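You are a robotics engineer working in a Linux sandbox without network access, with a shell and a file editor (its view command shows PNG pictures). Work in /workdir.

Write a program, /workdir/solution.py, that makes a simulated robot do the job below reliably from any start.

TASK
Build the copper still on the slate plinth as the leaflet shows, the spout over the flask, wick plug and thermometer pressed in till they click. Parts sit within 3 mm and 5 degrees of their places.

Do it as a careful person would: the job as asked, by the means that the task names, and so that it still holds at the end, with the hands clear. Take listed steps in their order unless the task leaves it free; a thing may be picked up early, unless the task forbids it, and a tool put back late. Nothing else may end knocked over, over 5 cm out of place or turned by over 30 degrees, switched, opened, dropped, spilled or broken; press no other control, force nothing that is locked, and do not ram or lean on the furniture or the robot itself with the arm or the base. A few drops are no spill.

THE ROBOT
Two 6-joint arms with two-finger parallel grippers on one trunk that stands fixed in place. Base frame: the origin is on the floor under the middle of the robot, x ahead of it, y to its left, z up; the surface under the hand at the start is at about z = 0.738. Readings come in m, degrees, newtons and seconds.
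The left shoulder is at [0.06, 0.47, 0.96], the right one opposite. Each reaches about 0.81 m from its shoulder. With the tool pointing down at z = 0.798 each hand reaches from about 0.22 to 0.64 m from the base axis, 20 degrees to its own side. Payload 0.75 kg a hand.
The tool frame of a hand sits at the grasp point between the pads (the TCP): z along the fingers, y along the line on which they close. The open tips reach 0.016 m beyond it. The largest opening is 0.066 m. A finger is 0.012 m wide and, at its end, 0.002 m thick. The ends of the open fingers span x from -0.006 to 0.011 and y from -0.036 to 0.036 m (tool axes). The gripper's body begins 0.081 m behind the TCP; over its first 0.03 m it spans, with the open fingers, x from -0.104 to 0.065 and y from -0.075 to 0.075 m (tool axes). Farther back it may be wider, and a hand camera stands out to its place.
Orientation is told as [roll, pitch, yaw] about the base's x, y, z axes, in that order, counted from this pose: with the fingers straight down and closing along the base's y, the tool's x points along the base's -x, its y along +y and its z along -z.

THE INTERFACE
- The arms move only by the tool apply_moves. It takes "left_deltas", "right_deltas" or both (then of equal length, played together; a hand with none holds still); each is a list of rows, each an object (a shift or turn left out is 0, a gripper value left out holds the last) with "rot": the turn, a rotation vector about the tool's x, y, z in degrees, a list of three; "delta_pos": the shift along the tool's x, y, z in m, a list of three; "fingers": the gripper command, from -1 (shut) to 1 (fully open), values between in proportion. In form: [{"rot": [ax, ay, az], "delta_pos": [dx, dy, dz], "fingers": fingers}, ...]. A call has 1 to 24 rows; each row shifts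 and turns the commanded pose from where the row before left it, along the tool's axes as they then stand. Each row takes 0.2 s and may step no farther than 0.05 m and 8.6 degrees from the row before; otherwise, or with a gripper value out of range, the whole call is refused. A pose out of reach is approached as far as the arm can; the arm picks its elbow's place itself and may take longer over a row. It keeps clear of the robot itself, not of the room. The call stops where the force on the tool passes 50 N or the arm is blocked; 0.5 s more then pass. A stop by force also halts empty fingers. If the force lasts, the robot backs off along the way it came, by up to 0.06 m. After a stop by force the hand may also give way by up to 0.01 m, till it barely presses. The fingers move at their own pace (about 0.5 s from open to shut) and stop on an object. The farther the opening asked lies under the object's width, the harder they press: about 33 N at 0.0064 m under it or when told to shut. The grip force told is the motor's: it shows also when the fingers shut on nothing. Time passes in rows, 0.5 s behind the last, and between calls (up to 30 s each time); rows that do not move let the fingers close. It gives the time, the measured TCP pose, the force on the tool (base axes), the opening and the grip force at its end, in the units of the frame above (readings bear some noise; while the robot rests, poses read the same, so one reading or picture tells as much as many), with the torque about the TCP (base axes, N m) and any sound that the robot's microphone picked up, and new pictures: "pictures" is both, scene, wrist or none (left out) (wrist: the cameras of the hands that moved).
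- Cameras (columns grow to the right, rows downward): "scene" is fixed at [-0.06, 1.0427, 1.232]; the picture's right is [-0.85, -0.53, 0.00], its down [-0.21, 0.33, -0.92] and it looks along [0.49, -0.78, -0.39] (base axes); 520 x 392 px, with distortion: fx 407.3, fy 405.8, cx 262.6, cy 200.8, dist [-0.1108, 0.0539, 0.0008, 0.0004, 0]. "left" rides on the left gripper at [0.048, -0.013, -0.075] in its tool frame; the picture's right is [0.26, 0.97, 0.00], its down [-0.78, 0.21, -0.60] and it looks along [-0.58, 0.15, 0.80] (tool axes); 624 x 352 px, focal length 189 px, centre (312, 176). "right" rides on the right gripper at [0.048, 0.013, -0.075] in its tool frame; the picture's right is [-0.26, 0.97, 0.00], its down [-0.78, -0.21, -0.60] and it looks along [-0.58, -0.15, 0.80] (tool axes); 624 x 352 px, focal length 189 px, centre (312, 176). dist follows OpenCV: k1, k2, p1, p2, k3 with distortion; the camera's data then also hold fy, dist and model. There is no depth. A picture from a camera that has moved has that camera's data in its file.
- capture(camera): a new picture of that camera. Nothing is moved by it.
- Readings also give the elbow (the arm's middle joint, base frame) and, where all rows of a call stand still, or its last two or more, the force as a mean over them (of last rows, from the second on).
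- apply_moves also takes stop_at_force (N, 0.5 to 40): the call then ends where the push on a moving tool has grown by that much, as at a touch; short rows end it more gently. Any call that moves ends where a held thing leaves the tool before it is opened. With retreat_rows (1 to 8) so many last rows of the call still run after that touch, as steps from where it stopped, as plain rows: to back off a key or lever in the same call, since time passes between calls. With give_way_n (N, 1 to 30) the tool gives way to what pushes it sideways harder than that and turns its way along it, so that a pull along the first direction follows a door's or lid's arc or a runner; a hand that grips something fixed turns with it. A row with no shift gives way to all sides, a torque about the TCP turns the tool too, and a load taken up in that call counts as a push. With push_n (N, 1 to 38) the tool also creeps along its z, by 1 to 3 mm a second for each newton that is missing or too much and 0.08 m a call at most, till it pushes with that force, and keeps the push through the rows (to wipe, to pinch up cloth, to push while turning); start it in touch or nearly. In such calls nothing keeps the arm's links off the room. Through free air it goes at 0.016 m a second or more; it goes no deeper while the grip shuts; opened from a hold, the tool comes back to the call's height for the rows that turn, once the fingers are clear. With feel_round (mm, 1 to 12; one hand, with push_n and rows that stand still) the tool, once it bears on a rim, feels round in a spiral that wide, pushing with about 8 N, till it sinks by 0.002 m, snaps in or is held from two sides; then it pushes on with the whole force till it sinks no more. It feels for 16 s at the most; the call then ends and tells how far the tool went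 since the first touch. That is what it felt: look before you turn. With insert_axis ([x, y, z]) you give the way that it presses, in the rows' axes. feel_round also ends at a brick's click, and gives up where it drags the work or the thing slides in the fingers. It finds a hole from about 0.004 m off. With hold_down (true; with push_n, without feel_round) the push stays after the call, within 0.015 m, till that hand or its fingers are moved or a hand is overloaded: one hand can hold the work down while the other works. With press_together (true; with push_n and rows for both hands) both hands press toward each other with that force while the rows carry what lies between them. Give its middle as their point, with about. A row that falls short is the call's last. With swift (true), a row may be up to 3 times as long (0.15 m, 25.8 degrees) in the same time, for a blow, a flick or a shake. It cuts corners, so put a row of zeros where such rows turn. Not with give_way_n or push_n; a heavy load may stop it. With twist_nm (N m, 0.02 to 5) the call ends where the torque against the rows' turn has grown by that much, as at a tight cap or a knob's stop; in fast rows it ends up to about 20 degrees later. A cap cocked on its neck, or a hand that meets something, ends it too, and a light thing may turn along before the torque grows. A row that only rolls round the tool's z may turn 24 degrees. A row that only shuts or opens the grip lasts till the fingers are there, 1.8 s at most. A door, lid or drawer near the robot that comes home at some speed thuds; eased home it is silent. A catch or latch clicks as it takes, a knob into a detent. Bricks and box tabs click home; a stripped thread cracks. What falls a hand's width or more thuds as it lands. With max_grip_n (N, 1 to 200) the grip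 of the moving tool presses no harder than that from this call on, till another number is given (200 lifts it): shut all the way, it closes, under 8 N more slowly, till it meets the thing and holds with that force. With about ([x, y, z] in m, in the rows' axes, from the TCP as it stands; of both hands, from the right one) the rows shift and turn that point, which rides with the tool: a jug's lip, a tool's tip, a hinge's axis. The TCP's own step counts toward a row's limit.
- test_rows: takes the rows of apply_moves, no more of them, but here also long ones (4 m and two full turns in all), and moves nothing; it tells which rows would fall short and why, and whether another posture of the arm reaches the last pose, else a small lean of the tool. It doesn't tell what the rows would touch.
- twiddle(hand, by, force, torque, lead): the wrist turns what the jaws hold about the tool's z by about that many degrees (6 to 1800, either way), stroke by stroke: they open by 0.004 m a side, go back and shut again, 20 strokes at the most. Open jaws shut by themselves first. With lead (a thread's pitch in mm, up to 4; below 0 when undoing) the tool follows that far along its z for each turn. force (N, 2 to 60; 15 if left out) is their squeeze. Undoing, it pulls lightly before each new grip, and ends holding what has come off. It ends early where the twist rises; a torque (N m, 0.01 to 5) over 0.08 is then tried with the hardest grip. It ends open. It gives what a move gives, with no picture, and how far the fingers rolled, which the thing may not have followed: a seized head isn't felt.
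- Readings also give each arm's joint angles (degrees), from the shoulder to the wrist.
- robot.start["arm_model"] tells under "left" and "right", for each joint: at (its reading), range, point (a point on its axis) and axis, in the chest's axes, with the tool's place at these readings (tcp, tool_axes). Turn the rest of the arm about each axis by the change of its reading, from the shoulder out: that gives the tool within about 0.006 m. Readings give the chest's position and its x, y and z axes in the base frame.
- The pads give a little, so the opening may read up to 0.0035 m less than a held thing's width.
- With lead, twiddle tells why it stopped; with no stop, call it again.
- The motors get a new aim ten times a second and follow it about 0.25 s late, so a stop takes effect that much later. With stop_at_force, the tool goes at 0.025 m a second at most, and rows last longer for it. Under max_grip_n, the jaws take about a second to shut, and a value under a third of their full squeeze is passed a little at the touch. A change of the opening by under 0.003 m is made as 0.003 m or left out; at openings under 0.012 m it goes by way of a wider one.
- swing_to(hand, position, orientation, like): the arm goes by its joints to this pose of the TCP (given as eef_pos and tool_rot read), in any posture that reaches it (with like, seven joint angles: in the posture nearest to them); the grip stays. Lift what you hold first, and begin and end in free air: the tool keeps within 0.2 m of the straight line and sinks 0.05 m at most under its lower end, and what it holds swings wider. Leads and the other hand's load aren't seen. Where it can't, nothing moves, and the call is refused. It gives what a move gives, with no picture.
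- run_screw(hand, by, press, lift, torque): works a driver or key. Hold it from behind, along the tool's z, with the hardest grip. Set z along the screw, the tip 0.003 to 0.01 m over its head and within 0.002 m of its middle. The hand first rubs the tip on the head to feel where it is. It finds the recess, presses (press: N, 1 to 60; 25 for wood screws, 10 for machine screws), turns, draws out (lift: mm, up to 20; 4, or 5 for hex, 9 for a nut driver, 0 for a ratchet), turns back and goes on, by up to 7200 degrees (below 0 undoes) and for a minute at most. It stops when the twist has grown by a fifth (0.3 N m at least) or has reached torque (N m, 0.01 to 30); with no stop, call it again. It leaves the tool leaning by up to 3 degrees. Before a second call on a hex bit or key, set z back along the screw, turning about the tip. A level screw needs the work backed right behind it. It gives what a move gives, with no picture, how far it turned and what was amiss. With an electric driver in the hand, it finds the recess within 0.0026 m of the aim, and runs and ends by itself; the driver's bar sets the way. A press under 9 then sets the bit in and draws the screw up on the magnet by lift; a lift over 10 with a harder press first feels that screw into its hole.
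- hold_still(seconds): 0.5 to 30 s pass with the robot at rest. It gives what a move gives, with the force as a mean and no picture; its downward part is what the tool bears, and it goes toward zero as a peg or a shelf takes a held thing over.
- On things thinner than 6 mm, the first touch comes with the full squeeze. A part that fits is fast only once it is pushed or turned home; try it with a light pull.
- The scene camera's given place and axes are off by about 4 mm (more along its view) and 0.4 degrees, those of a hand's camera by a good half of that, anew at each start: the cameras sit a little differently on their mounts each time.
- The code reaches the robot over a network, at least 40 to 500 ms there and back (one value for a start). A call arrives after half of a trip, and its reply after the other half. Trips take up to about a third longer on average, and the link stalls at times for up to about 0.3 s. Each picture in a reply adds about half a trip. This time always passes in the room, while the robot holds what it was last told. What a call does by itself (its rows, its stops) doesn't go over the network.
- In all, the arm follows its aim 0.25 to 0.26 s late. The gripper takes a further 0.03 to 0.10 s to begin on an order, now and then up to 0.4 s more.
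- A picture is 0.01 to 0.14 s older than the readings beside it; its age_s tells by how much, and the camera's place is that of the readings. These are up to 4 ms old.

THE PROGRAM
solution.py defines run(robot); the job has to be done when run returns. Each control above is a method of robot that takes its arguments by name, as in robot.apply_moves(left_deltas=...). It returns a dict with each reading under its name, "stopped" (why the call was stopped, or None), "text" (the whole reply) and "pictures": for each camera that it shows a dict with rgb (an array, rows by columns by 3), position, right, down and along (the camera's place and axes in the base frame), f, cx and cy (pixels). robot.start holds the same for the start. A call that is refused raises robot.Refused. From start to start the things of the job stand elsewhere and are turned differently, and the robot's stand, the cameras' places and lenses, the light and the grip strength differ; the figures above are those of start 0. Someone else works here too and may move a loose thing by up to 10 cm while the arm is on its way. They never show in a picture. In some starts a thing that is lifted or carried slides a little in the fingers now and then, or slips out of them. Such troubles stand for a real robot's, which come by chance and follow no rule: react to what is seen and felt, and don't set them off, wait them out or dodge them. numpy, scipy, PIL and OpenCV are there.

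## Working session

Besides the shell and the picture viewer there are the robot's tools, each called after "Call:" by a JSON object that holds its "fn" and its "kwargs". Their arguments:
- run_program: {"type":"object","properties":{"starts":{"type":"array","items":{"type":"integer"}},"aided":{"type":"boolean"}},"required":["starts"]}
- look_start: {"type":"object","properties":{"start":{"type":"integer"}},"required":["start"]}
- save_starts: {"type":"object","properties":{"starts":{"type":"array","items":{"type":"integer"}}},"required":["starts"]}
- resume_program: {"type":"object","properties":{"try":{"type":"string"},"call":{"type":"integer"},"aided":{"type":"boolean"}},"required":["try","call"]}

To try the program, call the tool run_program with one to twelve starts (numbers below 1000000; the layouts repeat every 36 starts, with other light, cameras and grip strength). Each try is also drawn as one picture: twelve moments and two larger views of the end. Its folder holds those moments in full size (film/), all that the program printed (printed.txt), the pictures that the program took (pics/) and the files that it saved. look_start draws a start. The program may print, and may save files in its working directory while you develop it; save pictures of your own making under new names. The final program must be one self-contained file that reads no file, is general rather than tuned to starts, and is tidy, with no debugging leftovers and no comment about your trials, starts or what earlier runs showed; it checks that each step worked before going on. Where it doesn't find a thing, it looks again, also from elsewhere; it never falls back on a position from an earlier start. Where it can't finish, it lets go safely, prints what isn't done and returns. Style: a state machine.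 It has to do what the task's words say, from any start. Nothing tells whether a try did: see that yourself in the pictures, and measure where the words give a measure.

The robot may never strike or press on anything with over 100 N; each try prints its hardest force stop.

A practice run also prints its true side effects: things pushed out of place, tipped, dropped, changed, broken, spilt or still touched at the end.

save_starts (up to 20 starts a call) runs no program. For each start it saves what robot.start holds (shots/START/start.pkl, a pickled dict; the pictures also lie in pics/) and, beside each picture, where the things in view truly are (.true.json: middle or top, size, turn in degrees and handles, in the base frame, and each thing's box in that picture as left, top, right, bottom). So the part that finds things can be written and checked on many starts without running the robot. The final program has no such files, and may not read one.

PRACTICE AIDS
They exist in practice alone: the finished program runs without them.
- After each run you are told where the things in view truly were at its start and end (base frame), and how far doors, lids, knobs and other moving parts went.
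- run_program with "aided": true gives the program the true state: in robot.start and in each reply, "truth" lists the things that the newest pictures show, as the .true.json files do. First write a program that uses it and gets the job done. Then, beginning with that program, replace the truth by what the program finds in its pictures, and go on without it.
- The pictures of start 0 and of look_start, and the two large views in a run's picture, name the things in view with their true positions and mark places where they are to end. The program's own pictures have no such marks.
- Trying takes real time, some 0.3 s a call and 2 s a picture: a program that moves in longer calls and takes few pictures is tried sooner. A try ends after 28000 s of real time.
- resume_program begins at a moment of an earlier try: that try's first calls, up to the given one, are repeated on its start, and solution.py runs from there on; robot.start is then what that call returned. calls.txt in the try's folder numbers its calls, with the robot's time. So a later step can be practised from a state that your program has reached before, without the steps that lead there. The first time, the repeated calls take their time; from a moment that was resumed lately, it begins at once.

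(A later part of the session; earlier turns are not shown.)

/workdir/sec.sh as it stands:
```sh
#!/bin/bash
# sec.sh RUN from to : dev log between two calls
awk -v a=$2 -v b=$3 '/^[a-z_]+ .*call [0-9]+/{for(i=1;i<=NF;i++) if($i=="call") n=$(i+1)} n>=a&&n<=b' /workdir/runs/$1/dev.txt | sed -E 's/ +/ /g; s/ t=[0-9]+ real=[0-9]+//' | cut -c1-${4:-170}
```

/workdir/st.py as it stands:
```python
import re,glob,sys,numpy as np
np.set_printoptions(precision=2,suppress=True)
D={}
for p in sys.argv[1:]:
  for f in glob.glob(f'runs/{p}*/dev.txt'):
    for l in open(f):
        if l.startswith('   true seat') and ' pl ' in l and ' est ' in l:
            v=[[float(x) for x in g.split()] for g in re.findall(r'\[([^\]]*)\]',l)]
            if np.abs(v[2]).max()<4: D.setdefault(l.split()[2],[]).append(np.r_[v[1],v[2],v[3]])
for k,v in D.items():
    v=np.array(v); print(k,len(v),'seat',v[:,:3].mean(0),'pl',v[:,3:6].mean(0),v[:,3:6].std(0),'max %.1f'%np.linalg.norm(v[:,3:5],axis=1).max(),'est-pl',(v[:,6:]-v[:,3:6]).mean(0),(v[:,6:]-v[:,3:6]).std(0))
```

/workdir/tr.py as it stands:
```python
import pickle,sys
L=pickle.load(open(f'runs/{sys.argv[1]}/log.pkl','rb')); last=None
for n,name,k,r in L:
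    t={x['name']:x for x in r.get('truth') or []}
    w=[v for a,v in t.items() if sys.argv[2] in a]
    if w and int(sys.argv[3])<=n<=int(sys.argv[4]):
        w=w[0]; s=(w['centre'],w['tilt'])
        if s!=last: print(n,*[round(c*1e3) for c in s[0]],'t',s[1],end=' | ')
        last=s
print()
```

```bash
cd /workdir && cp -r src old/src_ctx14a && ./ds.sh 041_start129 041_start140 041_start127 041_start124 041_start113; python st.py 037 039 041
```

```text
== 041_start129
surv@8 no-boil no-siev no-wick insp@52 | plin@59R>tc1 | plin@89L>tc9 | plin@118R>tc2 | plin@148R>tc1 | plin@174R>tc1 | plin@203R>tc2 | plin@229R>tc1 | burn@258Rc8 | flas@315Rc1 | pill@363Rc2 | wick@416R>tc11 stray wick [-1.5 -6.2 -2.9] 1 | wick@444Rc8 snap482 t1 s0.0 p1.1 e0.8 push@487 | stov@508Rc6 | boil@566L>tc6 | boil@593Rc4 | siev@641L>tc6 stray sieve [-0.6 0.7 3.9] 2 | siev@669Rc4 | colu@718Rc4 | dome@767L>tc6 | dome@795Rc4 t0 s1.0 p2.4 e1.6 | cool@844Rc4 | coil@894Rc2 t0 s0.9 p2.0 e1.3 | pipe@957Rc7 retr@998 | ther@1032Rc6 t1 s0.5z5 p2.5 e0.6 push@1088 snap1108 t0 s0.5 p2.5 e0.7 <The still is built.> <VERDICT cooler 1.9 z-0.2 t0 y-2; pipe 2.5 z0.5 t0 y1; thermometer 2.5 z0.5 t0 y-0;>
== 041_start140
surv@8 no-wick insp@52 insp@58 insp@67 insp@77 | plin@88L>tc5 | plin@116L>tc3 | plin@143R>tc5 | plin@171L>tc1 | burn@202L>tc5 | burn@227Rc3 | flas@281Rc1 | pill@325Rc1 surv@378 no-wick insp@424 | wick@432R>tc8 | wick@466Rc5 snap512 push@517 | stov@543L>tc7 | stov@569Rc4 | boil@630L>tc5 | boil@660Rc3 | siev@717Rc3 retr@759 | colu@792Rc2 | dome@850L>tc5 | dome@876Rc3 | cool@928Rc4 | coil@978Rc1 | pipe@1030Rc5 t0 s1.6 p2.3 e0.7 | ther@1084Rc3 snap1123 t1 s0.4 p1.6 e1.0 <The still is built.> <VERDICT>
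== 041_start127
surv@8 no-flas no-wick insp@52 insp@60 | plin@68R>tc5 | plin@96R>tc1 | burn@125Rc1 | flas@174Rc4 | pill@221Rc2 retr@261 | wick@301R>tsc11 | wick@333Rc5 t1 s0.0z2 p0.6 e0.7 push@383 snap399 | stov@407L>tc5 | stov@434Rc2 | boil@487L>tc3 | boil@520Rc1 | siev@574Rc2 | colu@631L>tc4 | colu@658Rc1 | dome@716L>tc3 | dome@743Rc1 | cool@789Rc5 | coil@846Rc3 | pipe@921Rc3 | ther@982Rc2 t1 s0.7z5 p1.5 e0.8 push@1027 snap1048 stray thermometer [-2.7 0.4 -1.2] 6 push@1056 t0 s0.7 p0.7 e3.0 push@1078 t0 s0.9 p1.6 e3.2 <The still is built.> <VERDICT>
== 041_start124
surv@8 no-cool no-siev no-wick insp@52 | burn@59Rc2 | flas@113Rc1 | pill@166Rc1 | wick@216R>tc10 stray wick [-4.2 -2. 4. ] 2 | wick@243Rc6 snap279 t2 s1.0 p1.2 e0.5 push@284 | stov@311L>tc6 | stov@338Rc3 | boil@381Rc4 | siev@429Rc2 t0 s1.0 p2.2 e1.3 | colu@480Lc4 stray column [ 3.2 15. 18.6] 4 t90 s441.7z-114 p441.5 e0.5 <TROUBLE 542 check the column has not stayed where it was put> surv@545 no-colu insp@592 insp@600 | colu@611L>tc6 | colu@639Lc3 | dome@691Lc5 | cool@745Rc4 | coil@799Rc1 t0 s1.4 p2.9 e2.2 | coil@864Rc1 t0 s1.4 p2.9 e2.2 | pipe@929Rc4 | ther@989Rc3 t1 s0.2z5 p1.1 e0.7 push@1033 snap1047 <The still is built.> <VERDICT>
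== 041_start113
surv@8 stray pipe [-1.2 -0.8 4.6] 1 no-ther no-wick insp@52 insp@60 | burn@68Lc2 | flas@117Rc1 | pill@171Rc1 | wick@220Rc6 snap270 push@275 | stov@303Lc3 t0 s2.2 p2.2 e0.6 | boil@356Lc2 t0 s1.0 p2.2 e0.4 | siev@411Lc2 | colu@459Lc2 t0 s1.4 p3.1 e1.5 | dome@509Lc3 t0 s1.0 p2.2 e0.9 | cool@562Rc5 | coil@615Rc1 t0 s1.7 p2.0 e0.4 | pipe@682Rc6 | ther@742Rc3 t1 s0.8z4 p2.2 e0.8 push@785 snap801 <The still is built.> <VERDICT boiler 2.6 z-0.5 t0 y-0; cooler 0.8 z-0.2 t0 y-2;>
burn 15 seat [0.01 0.05 0.1 ] pl [0.01 0.05 0.1 ] [0.58 0.74 0.49] max 1.5 est-pl [-0.16  0.05 -0.07] [0.46 0.67 0.51]
flas 15 seat [-0.31 -0.09  0.1 ] pl [-0.31 -0.09  0.1 ] [0.46 0.53 0.49] max 1.4 est-pl [ 0.59  0.11 -0.01] [0.39 0.47 0.48]
pill 15 seat [-0.05 -0.06  0.1 ] pl [-0.05 -0.06  0.1 ] [0.57 0.4  0.49] max 1.1 est-pl [ 0.31  0.05 -0.06] [0.4  0.45 0.47]
wick 34 seat [-0.01  0.07  0.44] pl [ 0.03 -0.01  0.47] [0.59 0.91 0.95] max 2.2 est-pl [-0.41  0.35 -0.49] [0.73 0.79 0.82]
stov 15 seat [ 0.04 -0.05 -0.03] pl [ 0.04 -0.05 -0.03] [0.42 0.9  0.5 ] max 2.2 est-pl [-0.15  0.03  0.05] [0.3  0.93 0.51]
boil 15 seat [0.1  0.13 0.  ] pl [-0.03  0.12 -0.03] [0.45 0.98 0.5 ] max 2.2 est-pl [-0.01  0.1   0.6 ] [0.54 0.8  0.63]
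siev 15 seat [0.31 0.01 0.03] pl [ 0.28 -0.13  0.  ] [0.97 0.85 0.  ] max 2.2 est-pl [-0.09  0.03  1.07] [0.54 0.79 0.39]
colu 15 seat [0.29 0.25 0.  ] pl [ 0.05  0.02 -0.03] [0.86 1.15 0.5 ] max 3.1 est-pl [0.02 0.08 1.33] [0.56 0.89 0.67]
dome 16 seat [0.29 0.13 0.12] pl [0.06 0.2  0.12] [1.07 0.99 0.48] max 2.4 est-pl [-0.28  0.17  1.29] [0.56 0.8  0.66]
cool 16 seat [ 0.11  0.02 -0.14] pl [ 0.17  0.09 -0.2 ] [0.96 0.58 0.  ] max 2.1 est-pl [0.2  0.24 0.68] [0.55 0.53 0.33]
coil 16 seat [-0.22  0.16  0.75] pl [-0.01  0.21  0.55] [0.96 1.53 0.43] max 2.9 est-pl [0.54 0.08 0.07] [0.72 0.64 0.66]
pipe 17 seat [ 0.08 -0.24 -0.29] pl [-0.02  0.16 -0.26] [0.93 1.36 0.42] max 2.5 est-pl [-0.03  0.42  1.56] [0.48 1.2  0.49]
ther 19 seat [0.29 0.06 0.11] pl [ 0.06 -0.13 -0.08] [0.86 1.63 0.94] max 2.9 est-pl [-0.62  0.41  2.1 ] [0.89 0.97 2.19]
```

```bash
cd /workdir && cat src/j_job.py | head -330
```

```text
# ---------------------------------------------------------------- the job

# Where the left hand takes pictures of the table (x, y, lean); the right hand's places are their mirror images.
SURVEY = [(0.26, 0.44, 0), (0.40, 0.42, 0), (0.53, 0.40, 10), (0.53, 0.20, 15), (0.50, 0.03, 28), (0.38, 0.02, 12),
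          (0.39, 0.20, 0), (0.27, 0.04, 6), (0.26, 0.17, 0), (0.26, 0.30, 0)]
PLAINEST_FIRST = ["plinth", "boiler", "cooler", "coil", "pillar", "dome", "column", "burner", "holder", "pipe", "sieve",
                  "stove", "flask", "thermometer", "wick"]
ATTEMPTS = 10       # with one part
TROUBLES = 15       # in the whole job
SETTLING = 0.5      # mm by which a part moves away from the arm as it is let go and loaded


def next_try(misses):
    """The offset (mm) at which a part most likely goes into its seat, after it bore on the rim at the misses."""
    spots = np.stack(np.meshgrid(*[np.linspace(-4, 4, 21)] * 2), -1).reshape(-1, 2)
    chance = np.exp(-0.5 * (spots ** 2).sum(1) / 1.1 ** 2) + 0.01
    for miss in misses:
        chance *= 1 - 0.85 * np.exp(-0.5 * ((spots - miss) ** 2).sum(1) / 0.9 ** 2)
    return spots[np.argmax(np.exp(-0.5 * cdist(spots, spots) ** 2 / 0.9 ** 2) @ chance)]


class Job:
    """The state machine. Each state is a method that gives the next one."""

    def __init__(self, robot):
        self.world = World(robot)
        self.step = self.leg = self.spin = self.lead = self.home = None
        self.views, self.inspected, self.anchored, self.surveys = [], [], [], 0
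        self.eyes, self.touches, self.unsure = [], [], False
        self.attempts, self.troubles, self.fumbles, self.pushes = dict.fromkeys(SHAPES, 0), 0, 0, 0

    def run(self):
        """Goes through the states and tells what is left undone."""
        state, things = self.begin, self.world.things
        while state and self.troubles < 2 * TROUBLES:
            try:
                state = state()
            except (Trouble, ValueError, self.world.robot.Refused) as trouble:
                print("trouble:", trouble)
                state = self.recover
        missing = [step.name for step in STEPS if not (things[step.name].built and things[step.name].known)]
        print("Not in place: " + ", ".join(missing) if missing else "The still is built.")

    @property
    def part(self):
        return self.world.things[self.step.name]

    # Getting about.

    def space(self, arm, *partner_at):
        world = self.world
        return Space(world, arm, arm.opening, world.bodies(arm.load), arm.load, [world.other(arm).angles, *partner_at])

    def go(self, arm, angles):
        """Takes the arm to the joint angles. Where it is hemmed in, the other arm makes room, or less clearance has to do."""
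        other = self.world.other(arm)
        for care in (1.0, 0.3):
            if self.go_to_any(self.space(arm), [angles], care):
                return
            if not other.load and self.go_to_any(self.space(other), [REST], care) and self.go_to_any(self.space(arm), [angles], care):
                return
        raise Trouble(f"the {arm.hand} arm finds no free way")

    def park(self, arm):
        if np.abs(arm.angles - REST).max() > 8:
            self.go(arm, REST)

    def go_to_any(self, space, choices, care=1.0):
        """Takes the arm to the first of the joint angles to which there is a way; False if there is none."""
        for q in islice(choices, 12):
            route = space.route(q, care)
            if route is not None:
                space.arm.travel(route)
                return True
        return False

    def watch(self, space, point, slant, others):
        """Takes the arm to where its camera shows the point; False if there is no such place."""
        screens = [b for b in space.bodies if b.shape.distance(apply(inv(b.T), point[None]), 1.0)[0] > 0.035]

        def shows(eye):
            aside = unit(np.cross(UP, point - eye)) * 0.015
            return (not hidden(eye, point + np.array([-aside, 0 * aside, aside]), screens).any() and
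                    (cdist(np.linspace(eye, point, 20)[:17], space.partner[:, :3]) - space.partner[:, 3]).min() > 0.004)

        return self.go_to_any(space, (q for q, eye in islice(viewpoints(space, point, slant, others), 150) if shows(eye)))

    # The states that find things.

    def begin(self):
        """Measures the cameras' mounts and takes the arms to rest."""
        for arm in self.world.arms:
            arm.grip(WIDEST)
            measured = self.world.measure_mount(arm)
            self.park(arm)
            if not measured:
                self.world.measure_mount(arm)
        return self.survey

    def survey(self):
        """Takes pictures from all over the table; after a search in vain, with the hands turned another way."""
        world, swivel = self.world, (15, 80, -50)[self.surveys % 3]
        self.views, self.inspected, self.surveys, self.unsure = [], [], self.surveys + 1, False
        for arm, side in zip(world.arms, (1, -1)):
            self.park(world.other(arm))
            arm.grip(WIDEST)
            for x, y, lean in SURVEY:
                spot, space = np.array([x, side * y, world.floor + 0.225]), self.space(arm)
                away = heading(spot - arm.shoulder)
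                T = pose(spot, rot(2, away) @ rot(1, 180 - lean) @ rot(2, away + side * swivel))
                choices = arm.solve_near(np.array([shifted(T, rise * UP) for rise in (0, 0.06, 0.12)]), REST)
                if self.go_to_any(space, (q for q in choices if np.isfinite(q).all() and space.gaps(q[None]).min() >= FAR)):
                    self.views.append(world.picture(arm))
            self.park(arm)
        return self.calibrate

    def calibrate(self):
        """Ties each arm to the plinth, which tells how far it is off its readings."""
        world = self.world
        for arm in world.arms[::-1] * 2:
            views = [view for view in self.views if view.arm is arm]
            if arm not in self.anchored:
                arm.hue = table_hue(views, world.floor)
            for view in views:
                judge_colours(view, world.floor)
            if arm not in self.anchored and anchor(world, views):
                self.anchored.append(arm)
        return self.review if len(self.anchored) == 2 else self.survey if self.surveys < 6 else self.finish

    def review(self):
        """Forgets the things that the pictures don't show where they were, unless they are built in."""
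        doubted = self.world.review(self.views)
        built = [thing for thing in self.world.things.values() if thing.built and thing.known and thing not in doubted]
        for thing in doubted:
            thing.known = thing.built and any(np.linalg.norm((other.T - thing.T)[:2, 3]) < 0.006 and
                                              (ORDER[other.name] > ORDER[thing.name] or thing.shape.radius < 0.035)
                                              for other in built)
        return self.search

    def homes(self, thing):
        """The poses that a thing has when it sits in another, each with that other."""
        things = self.world.things
        homes = [(seat_pose(self.world, step), things[step.base]) for step in STEPS
                 if step.name == thing.name and self.attempts[step.name]]
        if thing.name == "pipe":
            homes.append((things["holder"].T @ PIPE_IN_HOLDER, things["holder"]))
        return [(T, base) for T, base in homes if base.known]

    def was_inspected(self, body):
        return any(np.linalg.norm(body.middle - spot) < 0.025 for spot in self.inspected)

    def locate(self, finder, thing):
        """Takes in where the thing is, if the views show that for sure; else gives the finds worth a closer look."""
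        world, leads = self.world, []
        for T, base in self.homes(thing):
            body = thing.body.at(T)
            views = nearest(self.views, body)
            found = world.stray(body, views) or body
            if support(found, views, world.bodies(thing)) > (0.33 if found is body else 0.4):
                world.put(thing, found.T, scatter(1, 0.7), base)
                return []
            leads.append(Find(1.0, body, 0.2))
        rests, finds = resting_poses(thing.name), []
        for ways in (rests,) if thing.shape.radius < 0.025 else (rests[:1], rests[1:] * (self.surveys > 1 or thing.moved)):
            finds = sorted(finds + finder.finds(thing, ways, 3 + 3 * self.surveys), key=lambda find: -find.merit)
            for find in finds:
                close = self.was_inspected(find.body)
                if close:
                    find.body, find.support = orient(world, find.body, ways or rests[:1], nearest(self.views, find.body))
                rivals = [other.merit for other in finds if np.linalg.norm(other.body.middle - find.body.middle) > 0.02]
                plain = upright(find.body.T) and thing.name != "wick" and find.merit > 1.3 * max(rivals, default=0)
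                if (close or plain) and (find.support > 0.41 or find.merit > (0.175 if close else 0.215)):
                    world.put(thing, find.body.T, scatter(3, 0.1, 0.2, 3) if upright(find.body.T) else scatter(2, 3, 0.7, 6))
                    thing.built = False
                    return []
        return [find for find in leads + finds if find.merit > 0.07 and not self.was_inspected(find.body)]

    def search(self):
        """Looks in the pictures for all things whose place is not known."""
        world, leads = self.world, []
        missing = [world.things[name] for name in PLAINEST_FIRST if not world.things[name].known]
        finder = Finder(world, self.views)
        for thing in missing:
            leads += self.locate(finder, thing)
        if any(thing.known for thing in missing):
            world.review(self.views)
            return self.search
        world.ground = Ground(finder)
        if leads and len(self.inspected) < 5:
            self.lead = max(leads, key=lambda find: find.merit * find.body.shape.radius ** 0.3).body
            return self.inspect
        self.views = []
        return self.choose

    def inspect(self):
        """Takes close pictures of a place where a thing may be."""
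        world, spot, eyes = self.world, self.lead.middle, []
        arm = min(world.arms, key=lambda each: np.linalg.norm(each.shoulder - spot))
        self.inspected.append(spot)
        self.park(world.other(arm))
        space = self.space(arm)
        space.floor += max(thing.shape.high[2] for thing in world.things.values() if not thing.known)
        while len(eyes) < 3 and self.watch(space, spot, 62, eyes):
            self.views.append(world.look(arm)[0])
            judge_colours(self.views[-1], world.floor)
            eyes.append(arm.camera.T[:3, 3])
        return self.search

    # The states that build.

    def choose(self):
        """Picks the next step of the leaflet and plans the next move for it."""
        world, things = self.world, self.world.things
        self.leg, self.eyes = None, []
        self.step = next((step for step in STEPS if not (things[step.name].built and things[step.name].known)), None)
        if self.step is None or self.attempts[self.step.name] >= ATTEMPTS or self.troubles >= TROUBLES:
            return self.finish
        if self.unsure or not (self.part.known and things["plinth"].known):
            return self.survey if self.surveys < 4 else self.finish
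        self.fumbles = self.pushes = 0
        for arm in world.arms:
            arm.snapped = False
        aside, height, lean = self.misplacement()
        if self.step.clicks and aside < 3.2 and height < self.step.depth - 1.5 and lean < 14:
            return self.push_home
        self.leg = self.preparation() or plan(world, self.step)
        self.step, self.surveys = self.leg.step, 0
        self.attempts[self.step.name] += 1
        return self.approach

    def preparation(self):
        """A move that has to come before the step: the empty plinth comes nearer, or a part goes out of the way."""
        world, plinth = self.world, self.world.things["plinth"]
        if self.attempts["plinth"] < ATTEMPTS and not any(thing.known and thing.parent is plinth for thing in world.things.values()):
            leg = plan_tow(world, world.table.T @ self.home if plinth.moved else plinth.T)
            if leg:
                return leg
        for later in in_the_way(world, self.step):
            if self.attempts[later.name] < 3:
                with suppress(Trouble):
                    return plan(world, later, aside=True)
        return None

    def see_part(self, arm, slack=None):
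        """Looks at the part, which may have moved within the slack."""
        if not self.world.look(arm, {self.part: slack})[1].get(self.part):
            raise Trouble(f"the {self.part.name} is not where it was")

    def misplacement(self):
        """How far the part is off its seat: aside and in height (mm), and by lean or turn (degrees)."""
        T, seat = self.part.T, seat_pose(self.world, self.step)
        off = (T - seat)[:3, 3] / MM
        return math.hypot(*off[:2]), abs(off[2]), max(angle_between(T[:3, k], seat[:3, k]) for k in (2, 0)[:1 + self.step.keyed])

    def approach(self):
        """Goes over the part and sees that it is still there."""
        world, part, arm = self.world, self.part, self.leg.arm
        self.park(world.other(arm))
        arm.grip(open_for(self.step))
        planned, self.eyes = part.body.middle, [arm]
        self.go(arm, arm.reach(shifted(part.T @ self.leg.grip, pick_rise(self.step, part.T) * UP), self.leg.pick))
        self.see_part(arm, scatter(8, 1, 0.3, 10))
        if np.linalg.norm(part.body.middle - planned) > 0.008:
            return self.choose
        return self.tow if part.name == "plinth" else self.grasp

    def shut(self):
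        arm = self.leg.arm
        arm.grip(0.0)
        if not -5.5 < arm.opening / MM - self.step.width < 2.5:
            raise Trouble(f"the fingers missed the {self.step.name}")

    def tow(self):
        """Takes the plinth by a ring and slides it nearer."""
        world, step, plinth, arm = self.world, self.step, self.part, self.leg.arm
        self.home, plinth.moved = self.home if plinth.moved else plinth.local, True
        arm.line(shifted(plinth.T @ self.leg.grip, 0.008 * UP))
        self.see_part(arm)
        arm.settle(shifted(plinth.T @ self.leg.grip, 0.004 * UP), pad_point(step), 1.0)
        arm.sink(pad_point(step), 0.012)
        arm.relax()
        self.shut()
        start, end, lag = arm.T, self.target() @ inv(plinth.T) @ arm.T, np.zeros(3)
        for share in (0.25, 0.5, 0.75, 0.95, 1.0):
            hold, goal = inv(arm.T) @ plinth.T, blend(start, end, share)
            arm.line(shifted(goal, lag), pace=0.15, learn=False)
            lag = np.clip(lag + (goal - arm.T)[:3, 3] * [1, 1, 0], -0.022, 0.022)
            T = arm.T @ hold
            world.put(plinth, pose(np.r_[T[:2, 3], world.floor], rot(2, heading(T[:3, 0]))), scatter(3, 0.02, 0.1, 2.5))
            self.see_part(arm, scatter(8, 0, 0, 6))
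        arm.relax()
        arm.grip(open_for(step))
        world.loosen(plinth, scatter(1, 0, 0, 1))
        arm.line(shifted(arm.T, 0.04 * UP), pace=0.3)
        self.see_part(arm, scatter(8, 0, 0, 6))
        return self.choose

    def grasp(self):
        """Brings the open fingers down round the part and shuts them."""
        world, step, part, arm = self.world, self.step, self.part, self.leg.arm
        pad, near = pad_point(step), (pick_rise(step, part.T) - 0.016) * UP
        arm.line(shifted(part.T @ self.leg.grip, near))
        self.see_part(arm)
        arm.settle(shifted(part.T @ self.leg.grip, near), pad, 0.8, 2.0, 1.2)
        part.moved = True
        arm.line(shifted(part.T @ self.leg.grip, 0.002 * UP), pace=0.3)
        arm.settle(part.T @ self.leg.grip, pad, 1.0, 0.9, 1.0)
        self.shut()
        world.take(arm, part)
        if not step.endwise:
            world.square(arm, pad)
        return self.lift

    def lift(self):
        """Lifts the part and sees how it sits in the fingers."""
        arm, rise = self.leg.arm, seat_rise if self.misplacement()[0] < 10 else pick_rise
        arm.line(shifted(arm.T, rise(self.step, self.part.T) * UP))
        self.world.look(arm)
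        return self.carry

    def target(self):
        leg = self.leg
        return seat_pose(self.world, self.step) if leg.final else leg.onto.T @ leg.goal

    def goal(self, gap=0.0, aside=(0, 0)):
        """The tool's pose that holds the part so many mm over and beside its target."""
        return shifted(self.target() @ self.spin @ inv(self.part.local), np.r_[aside, gap] * MM)
```

```bash
cd /workdir && cat src/j_job.py | tail -n +331
```

```text
    def carry(self):
        """Takes the part over its target."""
        world, step, leg, arm = self.world, self.step, self.leg, self.leg.arm
        rise = (pick_rise if leg.onto is world.table else seat_rise)(step, self.target())
        self.spin, leg.place = plan_carry(world, step, arm, self.target(), rise)
        self.go(arm, arm.reach(self.goal(rise / MM), leg.place))
        world.look(arm)
        return self.set_down if leg.onto is world.table else self.align

    def feet(self):
        """The points of the held part that have to meet its seat, in the tool frame."""
        return apply(self.part.local, PIPE_FEET if self.step.name == "pipe" else np.zeros((1, 3)))

    def foot(self):
        return self.feet().mean(0)

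    def offset(self):
        """Where the feet of the held part are, from their goal (mm); the highest one tells the height."""
        offsets = (apply(self.leg.arm.T, self.feet()) - apply(self.goal(), self.feet())) / MM
        return np.r_[offsets.mean(0)[:2], offsets[:, 2].max()]

    def look_with_all(self, touched=False):
        """Looks with each camera that is on the work. What the part is to go on has to be there, but may give way to a touch."""
        world, onto, feet = self.world, self.leg.onto, apply(self.leg.arm.T, self.feet())
        root = world.things["plinth"] if self.leg.final else onto
        for thing in world.things.values():
            if touched and thing.built and abs(flat(feet - thing.T[:3, 3])).min() < 0.01:
                world.loosen(thing, scatter(0.5, 0.1))
        seen = [world.look(eye, {root: scatter(6, 0, 0, 5)})[1] for eye in self.eyes]
        told = [each.get(thing) for each in seen for thing in [onto] + [root] * touched]
        if False in told and True not in told:
            raise Trouble(f"the {onto.name} is not where it was")

    def post_helper(self):
        """Takes the other hand to where its camera sees the farthest foot over its seat, from a new side."""
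        world, arm = self.world, self.leg.arm
        helper, rim = world.other(arm), apply(self.goal(self.step.depth + 3), self.feet()[-1])
        if self.watch(self.space(helper, self.leg.place), rim, 25, [self.eyes[-1].camera.T[:3, 3]]):
            self.eyes = [arm, helper]
            world.look(helper)

    def align(self):
        """Brings the part down close to its seat, with both cameras on it."""
        step, arm = self.step, self.leg.arm
        self.eyes, self.touches = [arm], []
        self.world.other(arm).grip(WIDEST)
        self.post_helper()
        for gap in [step.depth + step.over + 9] + [step.depth + 9] * (step.over > 10):
            arm.line(self.goal(gap), pace=0.3)
            arm.settle(self.goal(gap), self.foot(), 1.2, 2.5)
            self.look_with_all()
        if len(self.feet()) > 1:
            self.post_helper()
        return self.insert

    def hover(self, gap, level, aside, across, **options):
        """Holds the part at that gap so that the shoulder alone will take it to aside at that level (all mm)."""
        arm = self.leg.arm
        slope = arm.slope(self.foot())
        arm.settle(self.goal(gap, aside + slope * (gap - level)), self.foot(), across, 1.6,
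                   0.35 if self.step.name == "pipe" else 0.8, slope, **options)

    def sink_to(self, gap):
        return self.leg.arm.sink(self.foot(), (self.offset()[2] - gap) * MM)

    def insert(self):
        """Lines the part up just over its seat and takes it past the rim."""
        step, arm = self.step, self.leg.arm
        aside = next_try(self.touches)
        arm.line(self.goal(step.depth + 7, aside + 7 * arm.slope(self.foot())), pace=0.2)
        arm.follow([arm.angles + [0, 0.3, 0, 0, 0, 0]], pace=0.2)
        self.look_with_all()
        self.hover(step.depth + 4, step.depth, aside, 0.45)
        bears = self.sink_to(-5 if step.clicks else step.depth - 3)
        trail = (arm.trail - apply(self.goal(), self.foot())) / MM
        self.touches.append(trail[np.argmax(trail[:, 2] < max(step.depth, trail[-1, 2]) + 0.8), :2])
        if bears and step.clicks:
            return self.press
        return self.lower if self.offset()[2] < step.depth - 3 else self.retry

    def retry(self):
        """The part bore on the rim: lifts it for a try a little to the side."""
        step = self.step
        self.leg.arm.line(self.goal(max(self.offset()[2], step.depth) + 9), pace=0.3)
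        if len(self.touches) > 9:
            raise Trouble(f"the {step.name} does not go in")
        self.look_with_all(touched=True)
        if len(self.touches) % 3 == 0:
            self.post_helper()
        return self.insert

    def lower(self):
        """Lowers the part in its seat, using its play to keep the whole build true to the leaflet."""
        world, step, arm = self.world, self.step, self.leg.arm

        def aside():
            off = (drawn_place(world, step) - self.target())[:2, 3] / MM * self.leg.final
            off -= SETTLING * unit((arm.T[:3, 3] - arm.shoulder)[:2])
            return off * min(1.0, 1.1 / (np.linalg.norm(off) + 1e-9))

        while self.offset()[2] > 7:
            gap = self.offset()[2]
            arm.line(self.goal(max(gap - 9, 3.5), aside()), pace=0.15, learn=False)
            if self.offset()[2] > gap - 1.5 and self.sink_to(gap - 3):
                return self.retry
        self.look_with_all(touched=True)
        if self.offset()[2] > 8.5:
            return self.retry
        arm.settle(self.goal(1.3, aside()), self.foot(), 0.35, 1.0, 0.7, tries=9, learn=False)
        self.sink_to(2.2)
        return self.release if self.offset()[2] < min(0.55 * step.depth, 5) else self.retry

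    def snapped(self):
        return self.step.clicks and any(arm.snapped for arm in self.world.arms)

    def bear_down(self, arm, point, anchor):
        """Presses harder and harder at a point (in the tool frame), under the anchor pose; tells the force before each push."""
        for _ in range(20):
            if arm.bearing() > 40 or np.linalg.norm((arm.T - anchor)[:2, 3]) > 0.007:
                break
            yield arm.bearing()
            arm.push(3.5 if arm.bearing() > 13 or not arm.load else 2.5, apply(arm.T, point), anchor)

    def press(self):
        """Presses the held plug into its hole, no harder than the grip on it bears."""
        world, step, arm = self.world, self.step, self.leg.arm
        for force in self.bear_down(arm, self.foot(), self.goal(step.depth, next_try(self.touches[:-1]))):
            gap = self.offset()[2]
            if self.snapped() or gap < 0 or force > step.bears[int(gap < step.caught)]:
                break
        if self.snapped():
            return self.release
        felt = self.offset()[2]
        world.loosen(self.part, sliding(arm, 1.0, 0.5, 0.2, 1.5))
        self.look_with_all(touched=True)
        if (felt + self.offset()[2]) / 2 < step.caught + 0.4:
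            return self.release
        arm.relax()
        return self.retry

    def push_home(self):
        """Presses a plug from above with the finger tips, till it has clicked and sits flat."""
        world, step, part = self.world, self.step, self.part
        self.attempts[step.name] += 1
        self.pushes += 1
        arm, q = plan_push(world, step)
        R = forward(arm.shoulder, q)[:3, :3]
        tip = FINGER_TIP[0] + (FINGER_TIP[1] - FINGER_TIP[0]) * ramp(R[2, 0], 0.12, -0.12)

        def over(gap):
            return pose(apply(part.T, step.head * MM * UP) + gap * MM * UP - R @ tip, R)

        self.eyes = [arm]
        self.park(world.other(arm))
        self.go(arm, arm.reach(over(25), q))
        self.see_part(arm)
        arm.grip(PUSHING_OPENING)
        arm.line(over(12), pace=0.3)
        arm.settle(over(11), tip, 0.7, 2.0, 1.5)
        arm.line(over(3), pace=0.2)
        arm.settle(over(2.5), tip, 0.8, 1.5, 1.5, learn=False)
        arm.sink(tip, 0.012)
        after = 0
        for force in self.bear_down(arm, tip, over(0)):
            after += self.snapped()
            if after > 3 and force > 22:
                break
        arm.relax()
        arm.line(over(25), pace=0.3)
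        arm.grip(open_for(step))
        world.loosen(part, scatter(0.2, 0.2, 2.5))
        return self.check

    def set_down(self):
        """Puts the part on the table, to grip it anew."""
        arm = self.leg.arm
        arm.line(self.goal(7), pace=0.3)
        self.hover(4.5, 0, np.zeros(2), 2.0)
        if not self.sink_to(-8):
            raise Trouble(f"nothing bears the {self.step.name}")
        self.eyes = [arm]
        return self.release

    def release(self):
        """Lets go and draws the fingers up."""
        world, step, part, arm = self.world, self.step, self.part, self.leg.arm
        arm.relax()
        arm.grip(open_for(step))
        world.leave(arm, self.leg.onto)
        world.loosen(part, scatter(0.6, 1.5, 2.0, 0.5))
        if part.parent is world.table:
            world.lay(part)
        if self.leg.final:
            seat = seat_pose(world, step)
            square = pose(seat[:3, 3], turn_between(part.T[:3, 2], seat[:3, 2]) @ part.T[:3, :3])
            world.tie(part, part.parent, square, seat[:3, 3], scatter(0.2, 0.4, 2.5, 100) if step.clicks else scatter(1.2, 0.1, 0.2, 100))
        arm.line(shifted(arm.T, pick_rise(step, part.T) * UP), pace=0.3)
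        return self.check

    def see_spout(self, view):
        """Makes sure which way the cooler's spout points; from elsewhere, if the view doesn't show it."""
        arm, eyes = view.arm, []
        while not find_spout(self.world, view) and len(eyes) < 3:
            eyes.append(view.camera[:3, 3])
            self.watch(self.space(arm), apply(self.part.T, SPOUT.middle), 68, eyes)
            view, _ = self.world.look(arm)

    def check(self):
        """Sees that the part sits as it should."""
        world, step, part = self.world, self.step, self.part
        looks = [world.look(eye) for eye in self.eyes]
        moved = world.stray(part.body, [view for view, _ in looks])
        if moved:
            world.put(part, moved.T, scatter(2.5, 1.5), part.parent)
            looks = [world.look(eye) for eye in self.eyes]
            if part.parent is world.table:
                world.lay(part)
        if not any(seen.get(part) for _, seen in looks) and not self.snapped():
            raise Trouble(f"the {part.name} has not stayed where it was put")
        if step.name == "cooler" and self.leg.final:
            self.see_spout(looks[0][0])
        aside, height, lean = self.misplacement()
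        part_off, seat_off = (np.linalg.norm((T - drawn_place(world, step))[:2, 3]) / MM for T in (part.T, seat_pose(world, step)))
        true_enough = part_off < max(2.2, seat_off + 0.3) or self.attempts[step.name] >= 3
        part.built = self.snapped() if step.clicks else max(aside, height) < 2.8 and lean < 3.5 and true_enough
        pushes = 3 if lean > 3.5 else step.name == "wick"       # the wick can click in askew by too little to be seen
        return self.push_home if self.snapped() and self.pushes < pushes else self.choose

    # The states after a mishap, and the last one.

    def recover(self):
        """Frees the hands, to look where things are now."""
        world = self.world
        self.troubles, self.fumbles, self.unsure = self.troubles + 1, self.fumbles + 1, True
        for arm in world.arms:
            if arm.load and abs(arm.opening / MM - self.step.width) < 6 and self.fumbles < 4 and not self.is_down():
                return self.put_aside
        for arm in self.eyes:
            with suppress(Trouble):
                self.let_go(arm)
        if self.eyes and self.snapped():
            world.put(self.part, seat_pose(world, self.step), scatter(0.3, 0.5), world.things[self.step.base])
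            self.part.built = True
        elif self.eyes:
            self.part.known = self.part.built
        self.leg, self.eyes = None, []
        return self.survey if self.troubles < TROUBLES and self.surveys < 3 else self.finish

    def is_down(self):
        """Whether the held part is in its seat or on the table, where it can be let go."""
        aside, height, _ = self.misplacement()
        return self.snapped() or self.part.body.bottom < self.world.floor + 0.006 or aside < 5 and height < min(self.step.depth - 2, 10)

    def let_go(self, arm):
        """Opens the fingers, with whatever they hold let down on what is under it, and draws them up."""
        if arm.load:
            self.world.leave(arm, self.world.table)
            with suppress(Trouble):
                arm.relax()
                if arm.opening > 2 * MM and not self.is_down():
                    arm.sink(np.zeros(3), self.part.body.bottom - self.world.floor)
        arm.grip(max(arm.opening, open_for(self.step)))
        if self.space(arm).gaps(arm.angles[None]).min() < 0.02:
            arm.line(shifted(arm.T, pick_rise(self.step, self.part.T) * UP), pace=0.3)

    def put_aside(self):
        """Chooses a free spot for the held part, to begin with it afresh."""
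        world, step, leg = self.world, self.step, self.leg
        self.eyes = [leg.arm]
        with suppress(Trouble):
            self.park(world.other(leg.arm))
        for rest, onto in rests(world, STEPS[ORDER[step.name]]):
            if leg.final or np.linalg.norm(rest - self.target()) > 0.02:
                with suppress(Trouble):
                    plan_carry(world, step, leg.arm, rest, pick_rise(step, rest))
                    leg.goal, leg.onto = inv(onto.T) @ rest, onto
                    aside, height, _ = self.misplacement()
                    return self.lift if aside < 10 and height < step.depth + step.over else self.carry
        raise Trouble(f"there is no free spot for the {step.name}")

    def finish(self):
        """Takes the hands clear."""
        for arm in self.world.arms * 2:
            with suppress(Trouble):
                self.park(arm)
        return None


def run(robot):
    Job(robot).run()
```

```bash
cd /workdir && ./sec.sh 041_start124 480 546 170 | head -70; python tr.py 041_start124 column 480 620 | head -40
```

```text
choose sieve call 480
approach column call 480 left onto=boiler risk=0 cost=4.5 q=[ -41. 50. 84. 61. 69. -130.]
 travel r 1 -> [ 0. -47. 124. -0. 71. 1.] off [ 0.3 -2. -0.6 -0. 0.5 0.5]
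 travel l 2 -> [ -41. 44. 85. 59. 72. -125.] off [ 0.1 0.1 -0.3 -0.2 0.4 0.2]
 look 487 l 0.1s colu(0.51,242,4) colu(0.5,244,0) | err vs plin [-0.1 2.4 1. ] tilt 0.0/[0]
grasp column call 487
 look 489 l 0.1s colu(0.57,269,0) | err vs plin [-0.1 2.4 1. ] tilt 0.0/[0]
 settle 1x [-0.2 0.7 -0.9] [ 0.3 -0.1 -0.4]
 settle 2x [ 0.4 -0.5 0.8] [-0.1 -0.3 -0.1]
lift column call 494
 STOPPED 496 stopped in row 1 (left hand): the held thing left the tool; the commanded pose is now the measured one []
 look 496 l 0.1s colu(0.11,138,14) colu(0.21,143,11) | err vs plin [-49.9 -86.7 19.3] tilt 0.9/[90]
carry column call 496
 travel l 2 -> [-49. 56. 35. 14. 36. -17.] off [ 0.2 1. 0.2 0.1 -0.1 -0.2]
 look 499 l 0.2s colu(0.17,144,5) colu(0.19,142,7) boil(0.83,93,2) | err vs boil [ -1.2 -442.5 151.6] tilt 0.7/[90]
align column call 499
 travel r 1 -> [13. 43. 87. 96. 68. -2.] off [-0. -0. -0.7 -0.1 -0.4 -0.2]
 look 502 r 0.2s boil(0.54,214,5) colu(0.17,143,8) colu(0.19,121,8) | err vs boil [ -0.9 -442.2 151.6] tilt 0.7/[90]
 settle 3x [0.3 0.9 1. ] [ 0.4 -0.2 0. ]
 look 507 l 0.1s colu(0.19,149,11) colu(0.14,141,9) boil(0.82,103,2) | err vs boil [ -2.4 -443.6 148. ] tilt 0.6/[90]
 look 508 r 0.2s boil(0.54,218,4) colu(0.19,134,8) colu(0.1,137,7) | err vs boil [ -2.4 -443.6 148. ] tilt 0.6/[90]
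 settle 4x [-0.9 0.7 -1.2] [ 0. -0.1 -0. ]
 look 514 l 0.1s boil(0.72,158,2) colu(0.15,146,4) colu(0.19,150,2) | err vs boil [ -1.2 -443.2 134.7] tilt 0.2/[90]
 look 515 r 0.2s boil(0.58,188,1) colu(0.11,137,4) colu(0.31,162,11) | err vs boil [ -1.2 -443.3 134.7] tilt 0.2/[90]
insert column call 515
 look 518 l 0.1s boil(0.68,193,2) colu(0.13,119,5) colu(0.29,123,13) | err vs boil [ -2.1 -442.8 124.2] tilt 0.3/[90]
 look 519 r 0.2s boil(0.58,177,2) colu(0.16,126,2) colu(0.18,135,5) | err vs boil [ -2. -442.7 124.2] tilt 0.3/[90]
 settle 2x [0.1 0.1 0.1] [-0.4 -0.5 0.1]
 sink 523 False 0.1,-0.4,13.9(F-0.8) 0.9,-1.0,13.1(o0.14 F1.5) -0.3,-0.5,5.6(o-0.13 F0.3)
lower column call 523
 look 524 l 0.2s boil(0.63,198,1) colu(0.18,101,5) colu(0.28,99,2) | err vs boil [ -2.7 -442.3 118.4] tilt 1.2/[90]
 look 525 r 0.2s boil(0.59,167,3) colu(0.27,103,3) colu(0.29,102,1) | err vs boil [ -2.7 -442.3 118.4] tilt 1.2/[90]
 settle 9x [ 0.5 1.9 -1.6] [-0.2 -0.5 0.1]
 sink 535 False 0.2,-1.8,2.9(F-0.8) 0.7,-1.7,-0.4(o-0.01 F0.7)
release column call 535
check column call 538
 look 539 l 0.1s colu(0.1,245,13) | err vs boil [ -1.4 -442.6 114. ] tilt 0.0/[90]
 look 540 r 0.1s colu(0.16,175,5) boil(0.64,130,1) | err vs boil [ -1.3 -442.6 114. ] tilt 0.1/[90]
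 stray column [ 3.2 15. 18.6] 4
 true seat colu [90] [ 59.2 -437.7 -114. ] pl [ 60.3 -437.4 -114.5] est [0.1 0.5 1.2]
 look 541 l 0.1s colu(0.26,253,3) boil(0.87,36,0) | err vs boil [ 1.8 -427.6 132.5] tilt 4.2/[90]
 look 542 r 0.1s boil(0.55,203,1) colu(0.23,97,2) | err vs boil [ 1.9 -427.6 132.5] tilt 4.2/[90]
TROUBLE 542 check the column has not stayed where it was put
recover column call 542
survey column call 545
 travel r 1 -> [ 1. -45. 125. -0. 71. 1.] off [ 0.5 -0.2 -0.5 -0. 0.5 0.8]
 travel l 1 -> [ -8. -29. 135. 1. 71. 7.] off [-0.5 -1.7 0.3 0.9 -1.2 -0.6]
 travel l 1 -> [ -8. -2. 111. 0. 71. 7.] off [ 0.1 -1.2 1.4 0.2 -0.3 -0. ]
 travel l 1 -> [-8. 17. 86. -0. 67. 6.] off [-0.1 0.1 0.1 -0.1 0.1 -0.6]
 travel l 1 -> [-30. 27. 71. 0. 67. -15.] off [-0.4 0.3 -0.1 0.1 -0.2 -0.2]
 travel l 1 -> [-45. 36. 59. -0. 57. -30.] off [-0. 0. 0.1 -0.3 0.3 0.3]
 travel l 1 -> [-54. 33. 63. -0. 73. -39.] off [ 0.4 1. -0.1 -0.4 -0.2 0.3]
 travel l 1 -> [-39. 14. 89. 0. 76. -24.] off [ 0.6 -0. -0.5 0.1 0.3 0. ]
 travel l 1 -> [-64. 20. 81. -0. 73. -49.] off [-0.1 -0. -0.1 -0.3 -0. 0.1]
 travel l 1 -> [-56. 2. 106. -0. 71. -41.] off [ 0.2 -0.3 0.1 -0.2 -0.3 0.5]
 travel l 1 -> [-41. -16. 125. 0. 70. -26.] off [-0.4 -0.2 0. 0.3 -0.2 -0.4]
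 travel l 1 -> [ -2. -46. 125. 1. 70. -2.] off [-2. -1.3 0.5 1.4 -0.1 -1.8]
 travel r 1 -> [ 9. -28. 135. 0. 73. -6.] off [-0. -0.4 -0.1 0.1 0.2 0.3]
 travel r 1 -> [ 8. -1. 109. 0. 72. -7.] off [-0.5 -0. 0. 0.2 0.7 -0.5]
 travel r 1 -> [ 9. 17. 86. 0. 67. -7.] off [-0.2 0.3 0. 0.2 0. -0.2]
 travel r 1 -> [31. 28. 70. -0. 68. 15.] off [ 0.4 0.4 -0.4 -0.2 0.5 0.2]
 travel r 1 -> [45. 37. 56. 1. 59. 29.] off [-0.3 0.4 -0.9 0.6 0.9 -0.8]
 travel r 1 -> [55. 34. 61. 0. 74. 40.] off [-0.2 1.8 -0.3 0. -0.3 -0. ]
 travel r 1 -> [39. 14. 89. -0. 76. 25.] off [-0.2 -0.3 0.3 -0. -0.4 0.2]
 travel r 1 -> [65. 21. 80. -0. 73. 49.] off [ 0.2 0. 0.5 -0. -0.2 -0.1]
 travel r 1 -> [ 57. 2. 105. -0. 72. 42.] off [-0. -0.5 -0.1 -0. -0.4 0.2]
 travel r 1 -> [ 41. -16. 125. 0. 71. 26.] off [ 0. -0.4 -0. 0.1 -0.2 -0.1]
 travel r 1 -> [ 1. -46. 126. -0. 70. 0.] off [ 0.6 -0.6 0.6 -0.2 -0.2 0.5]
480 516 275 767 t 0 | 494 516 276 768 t 0 | 495 520 284 780 t 27 | 496 580 349 768 t 90 | 
```

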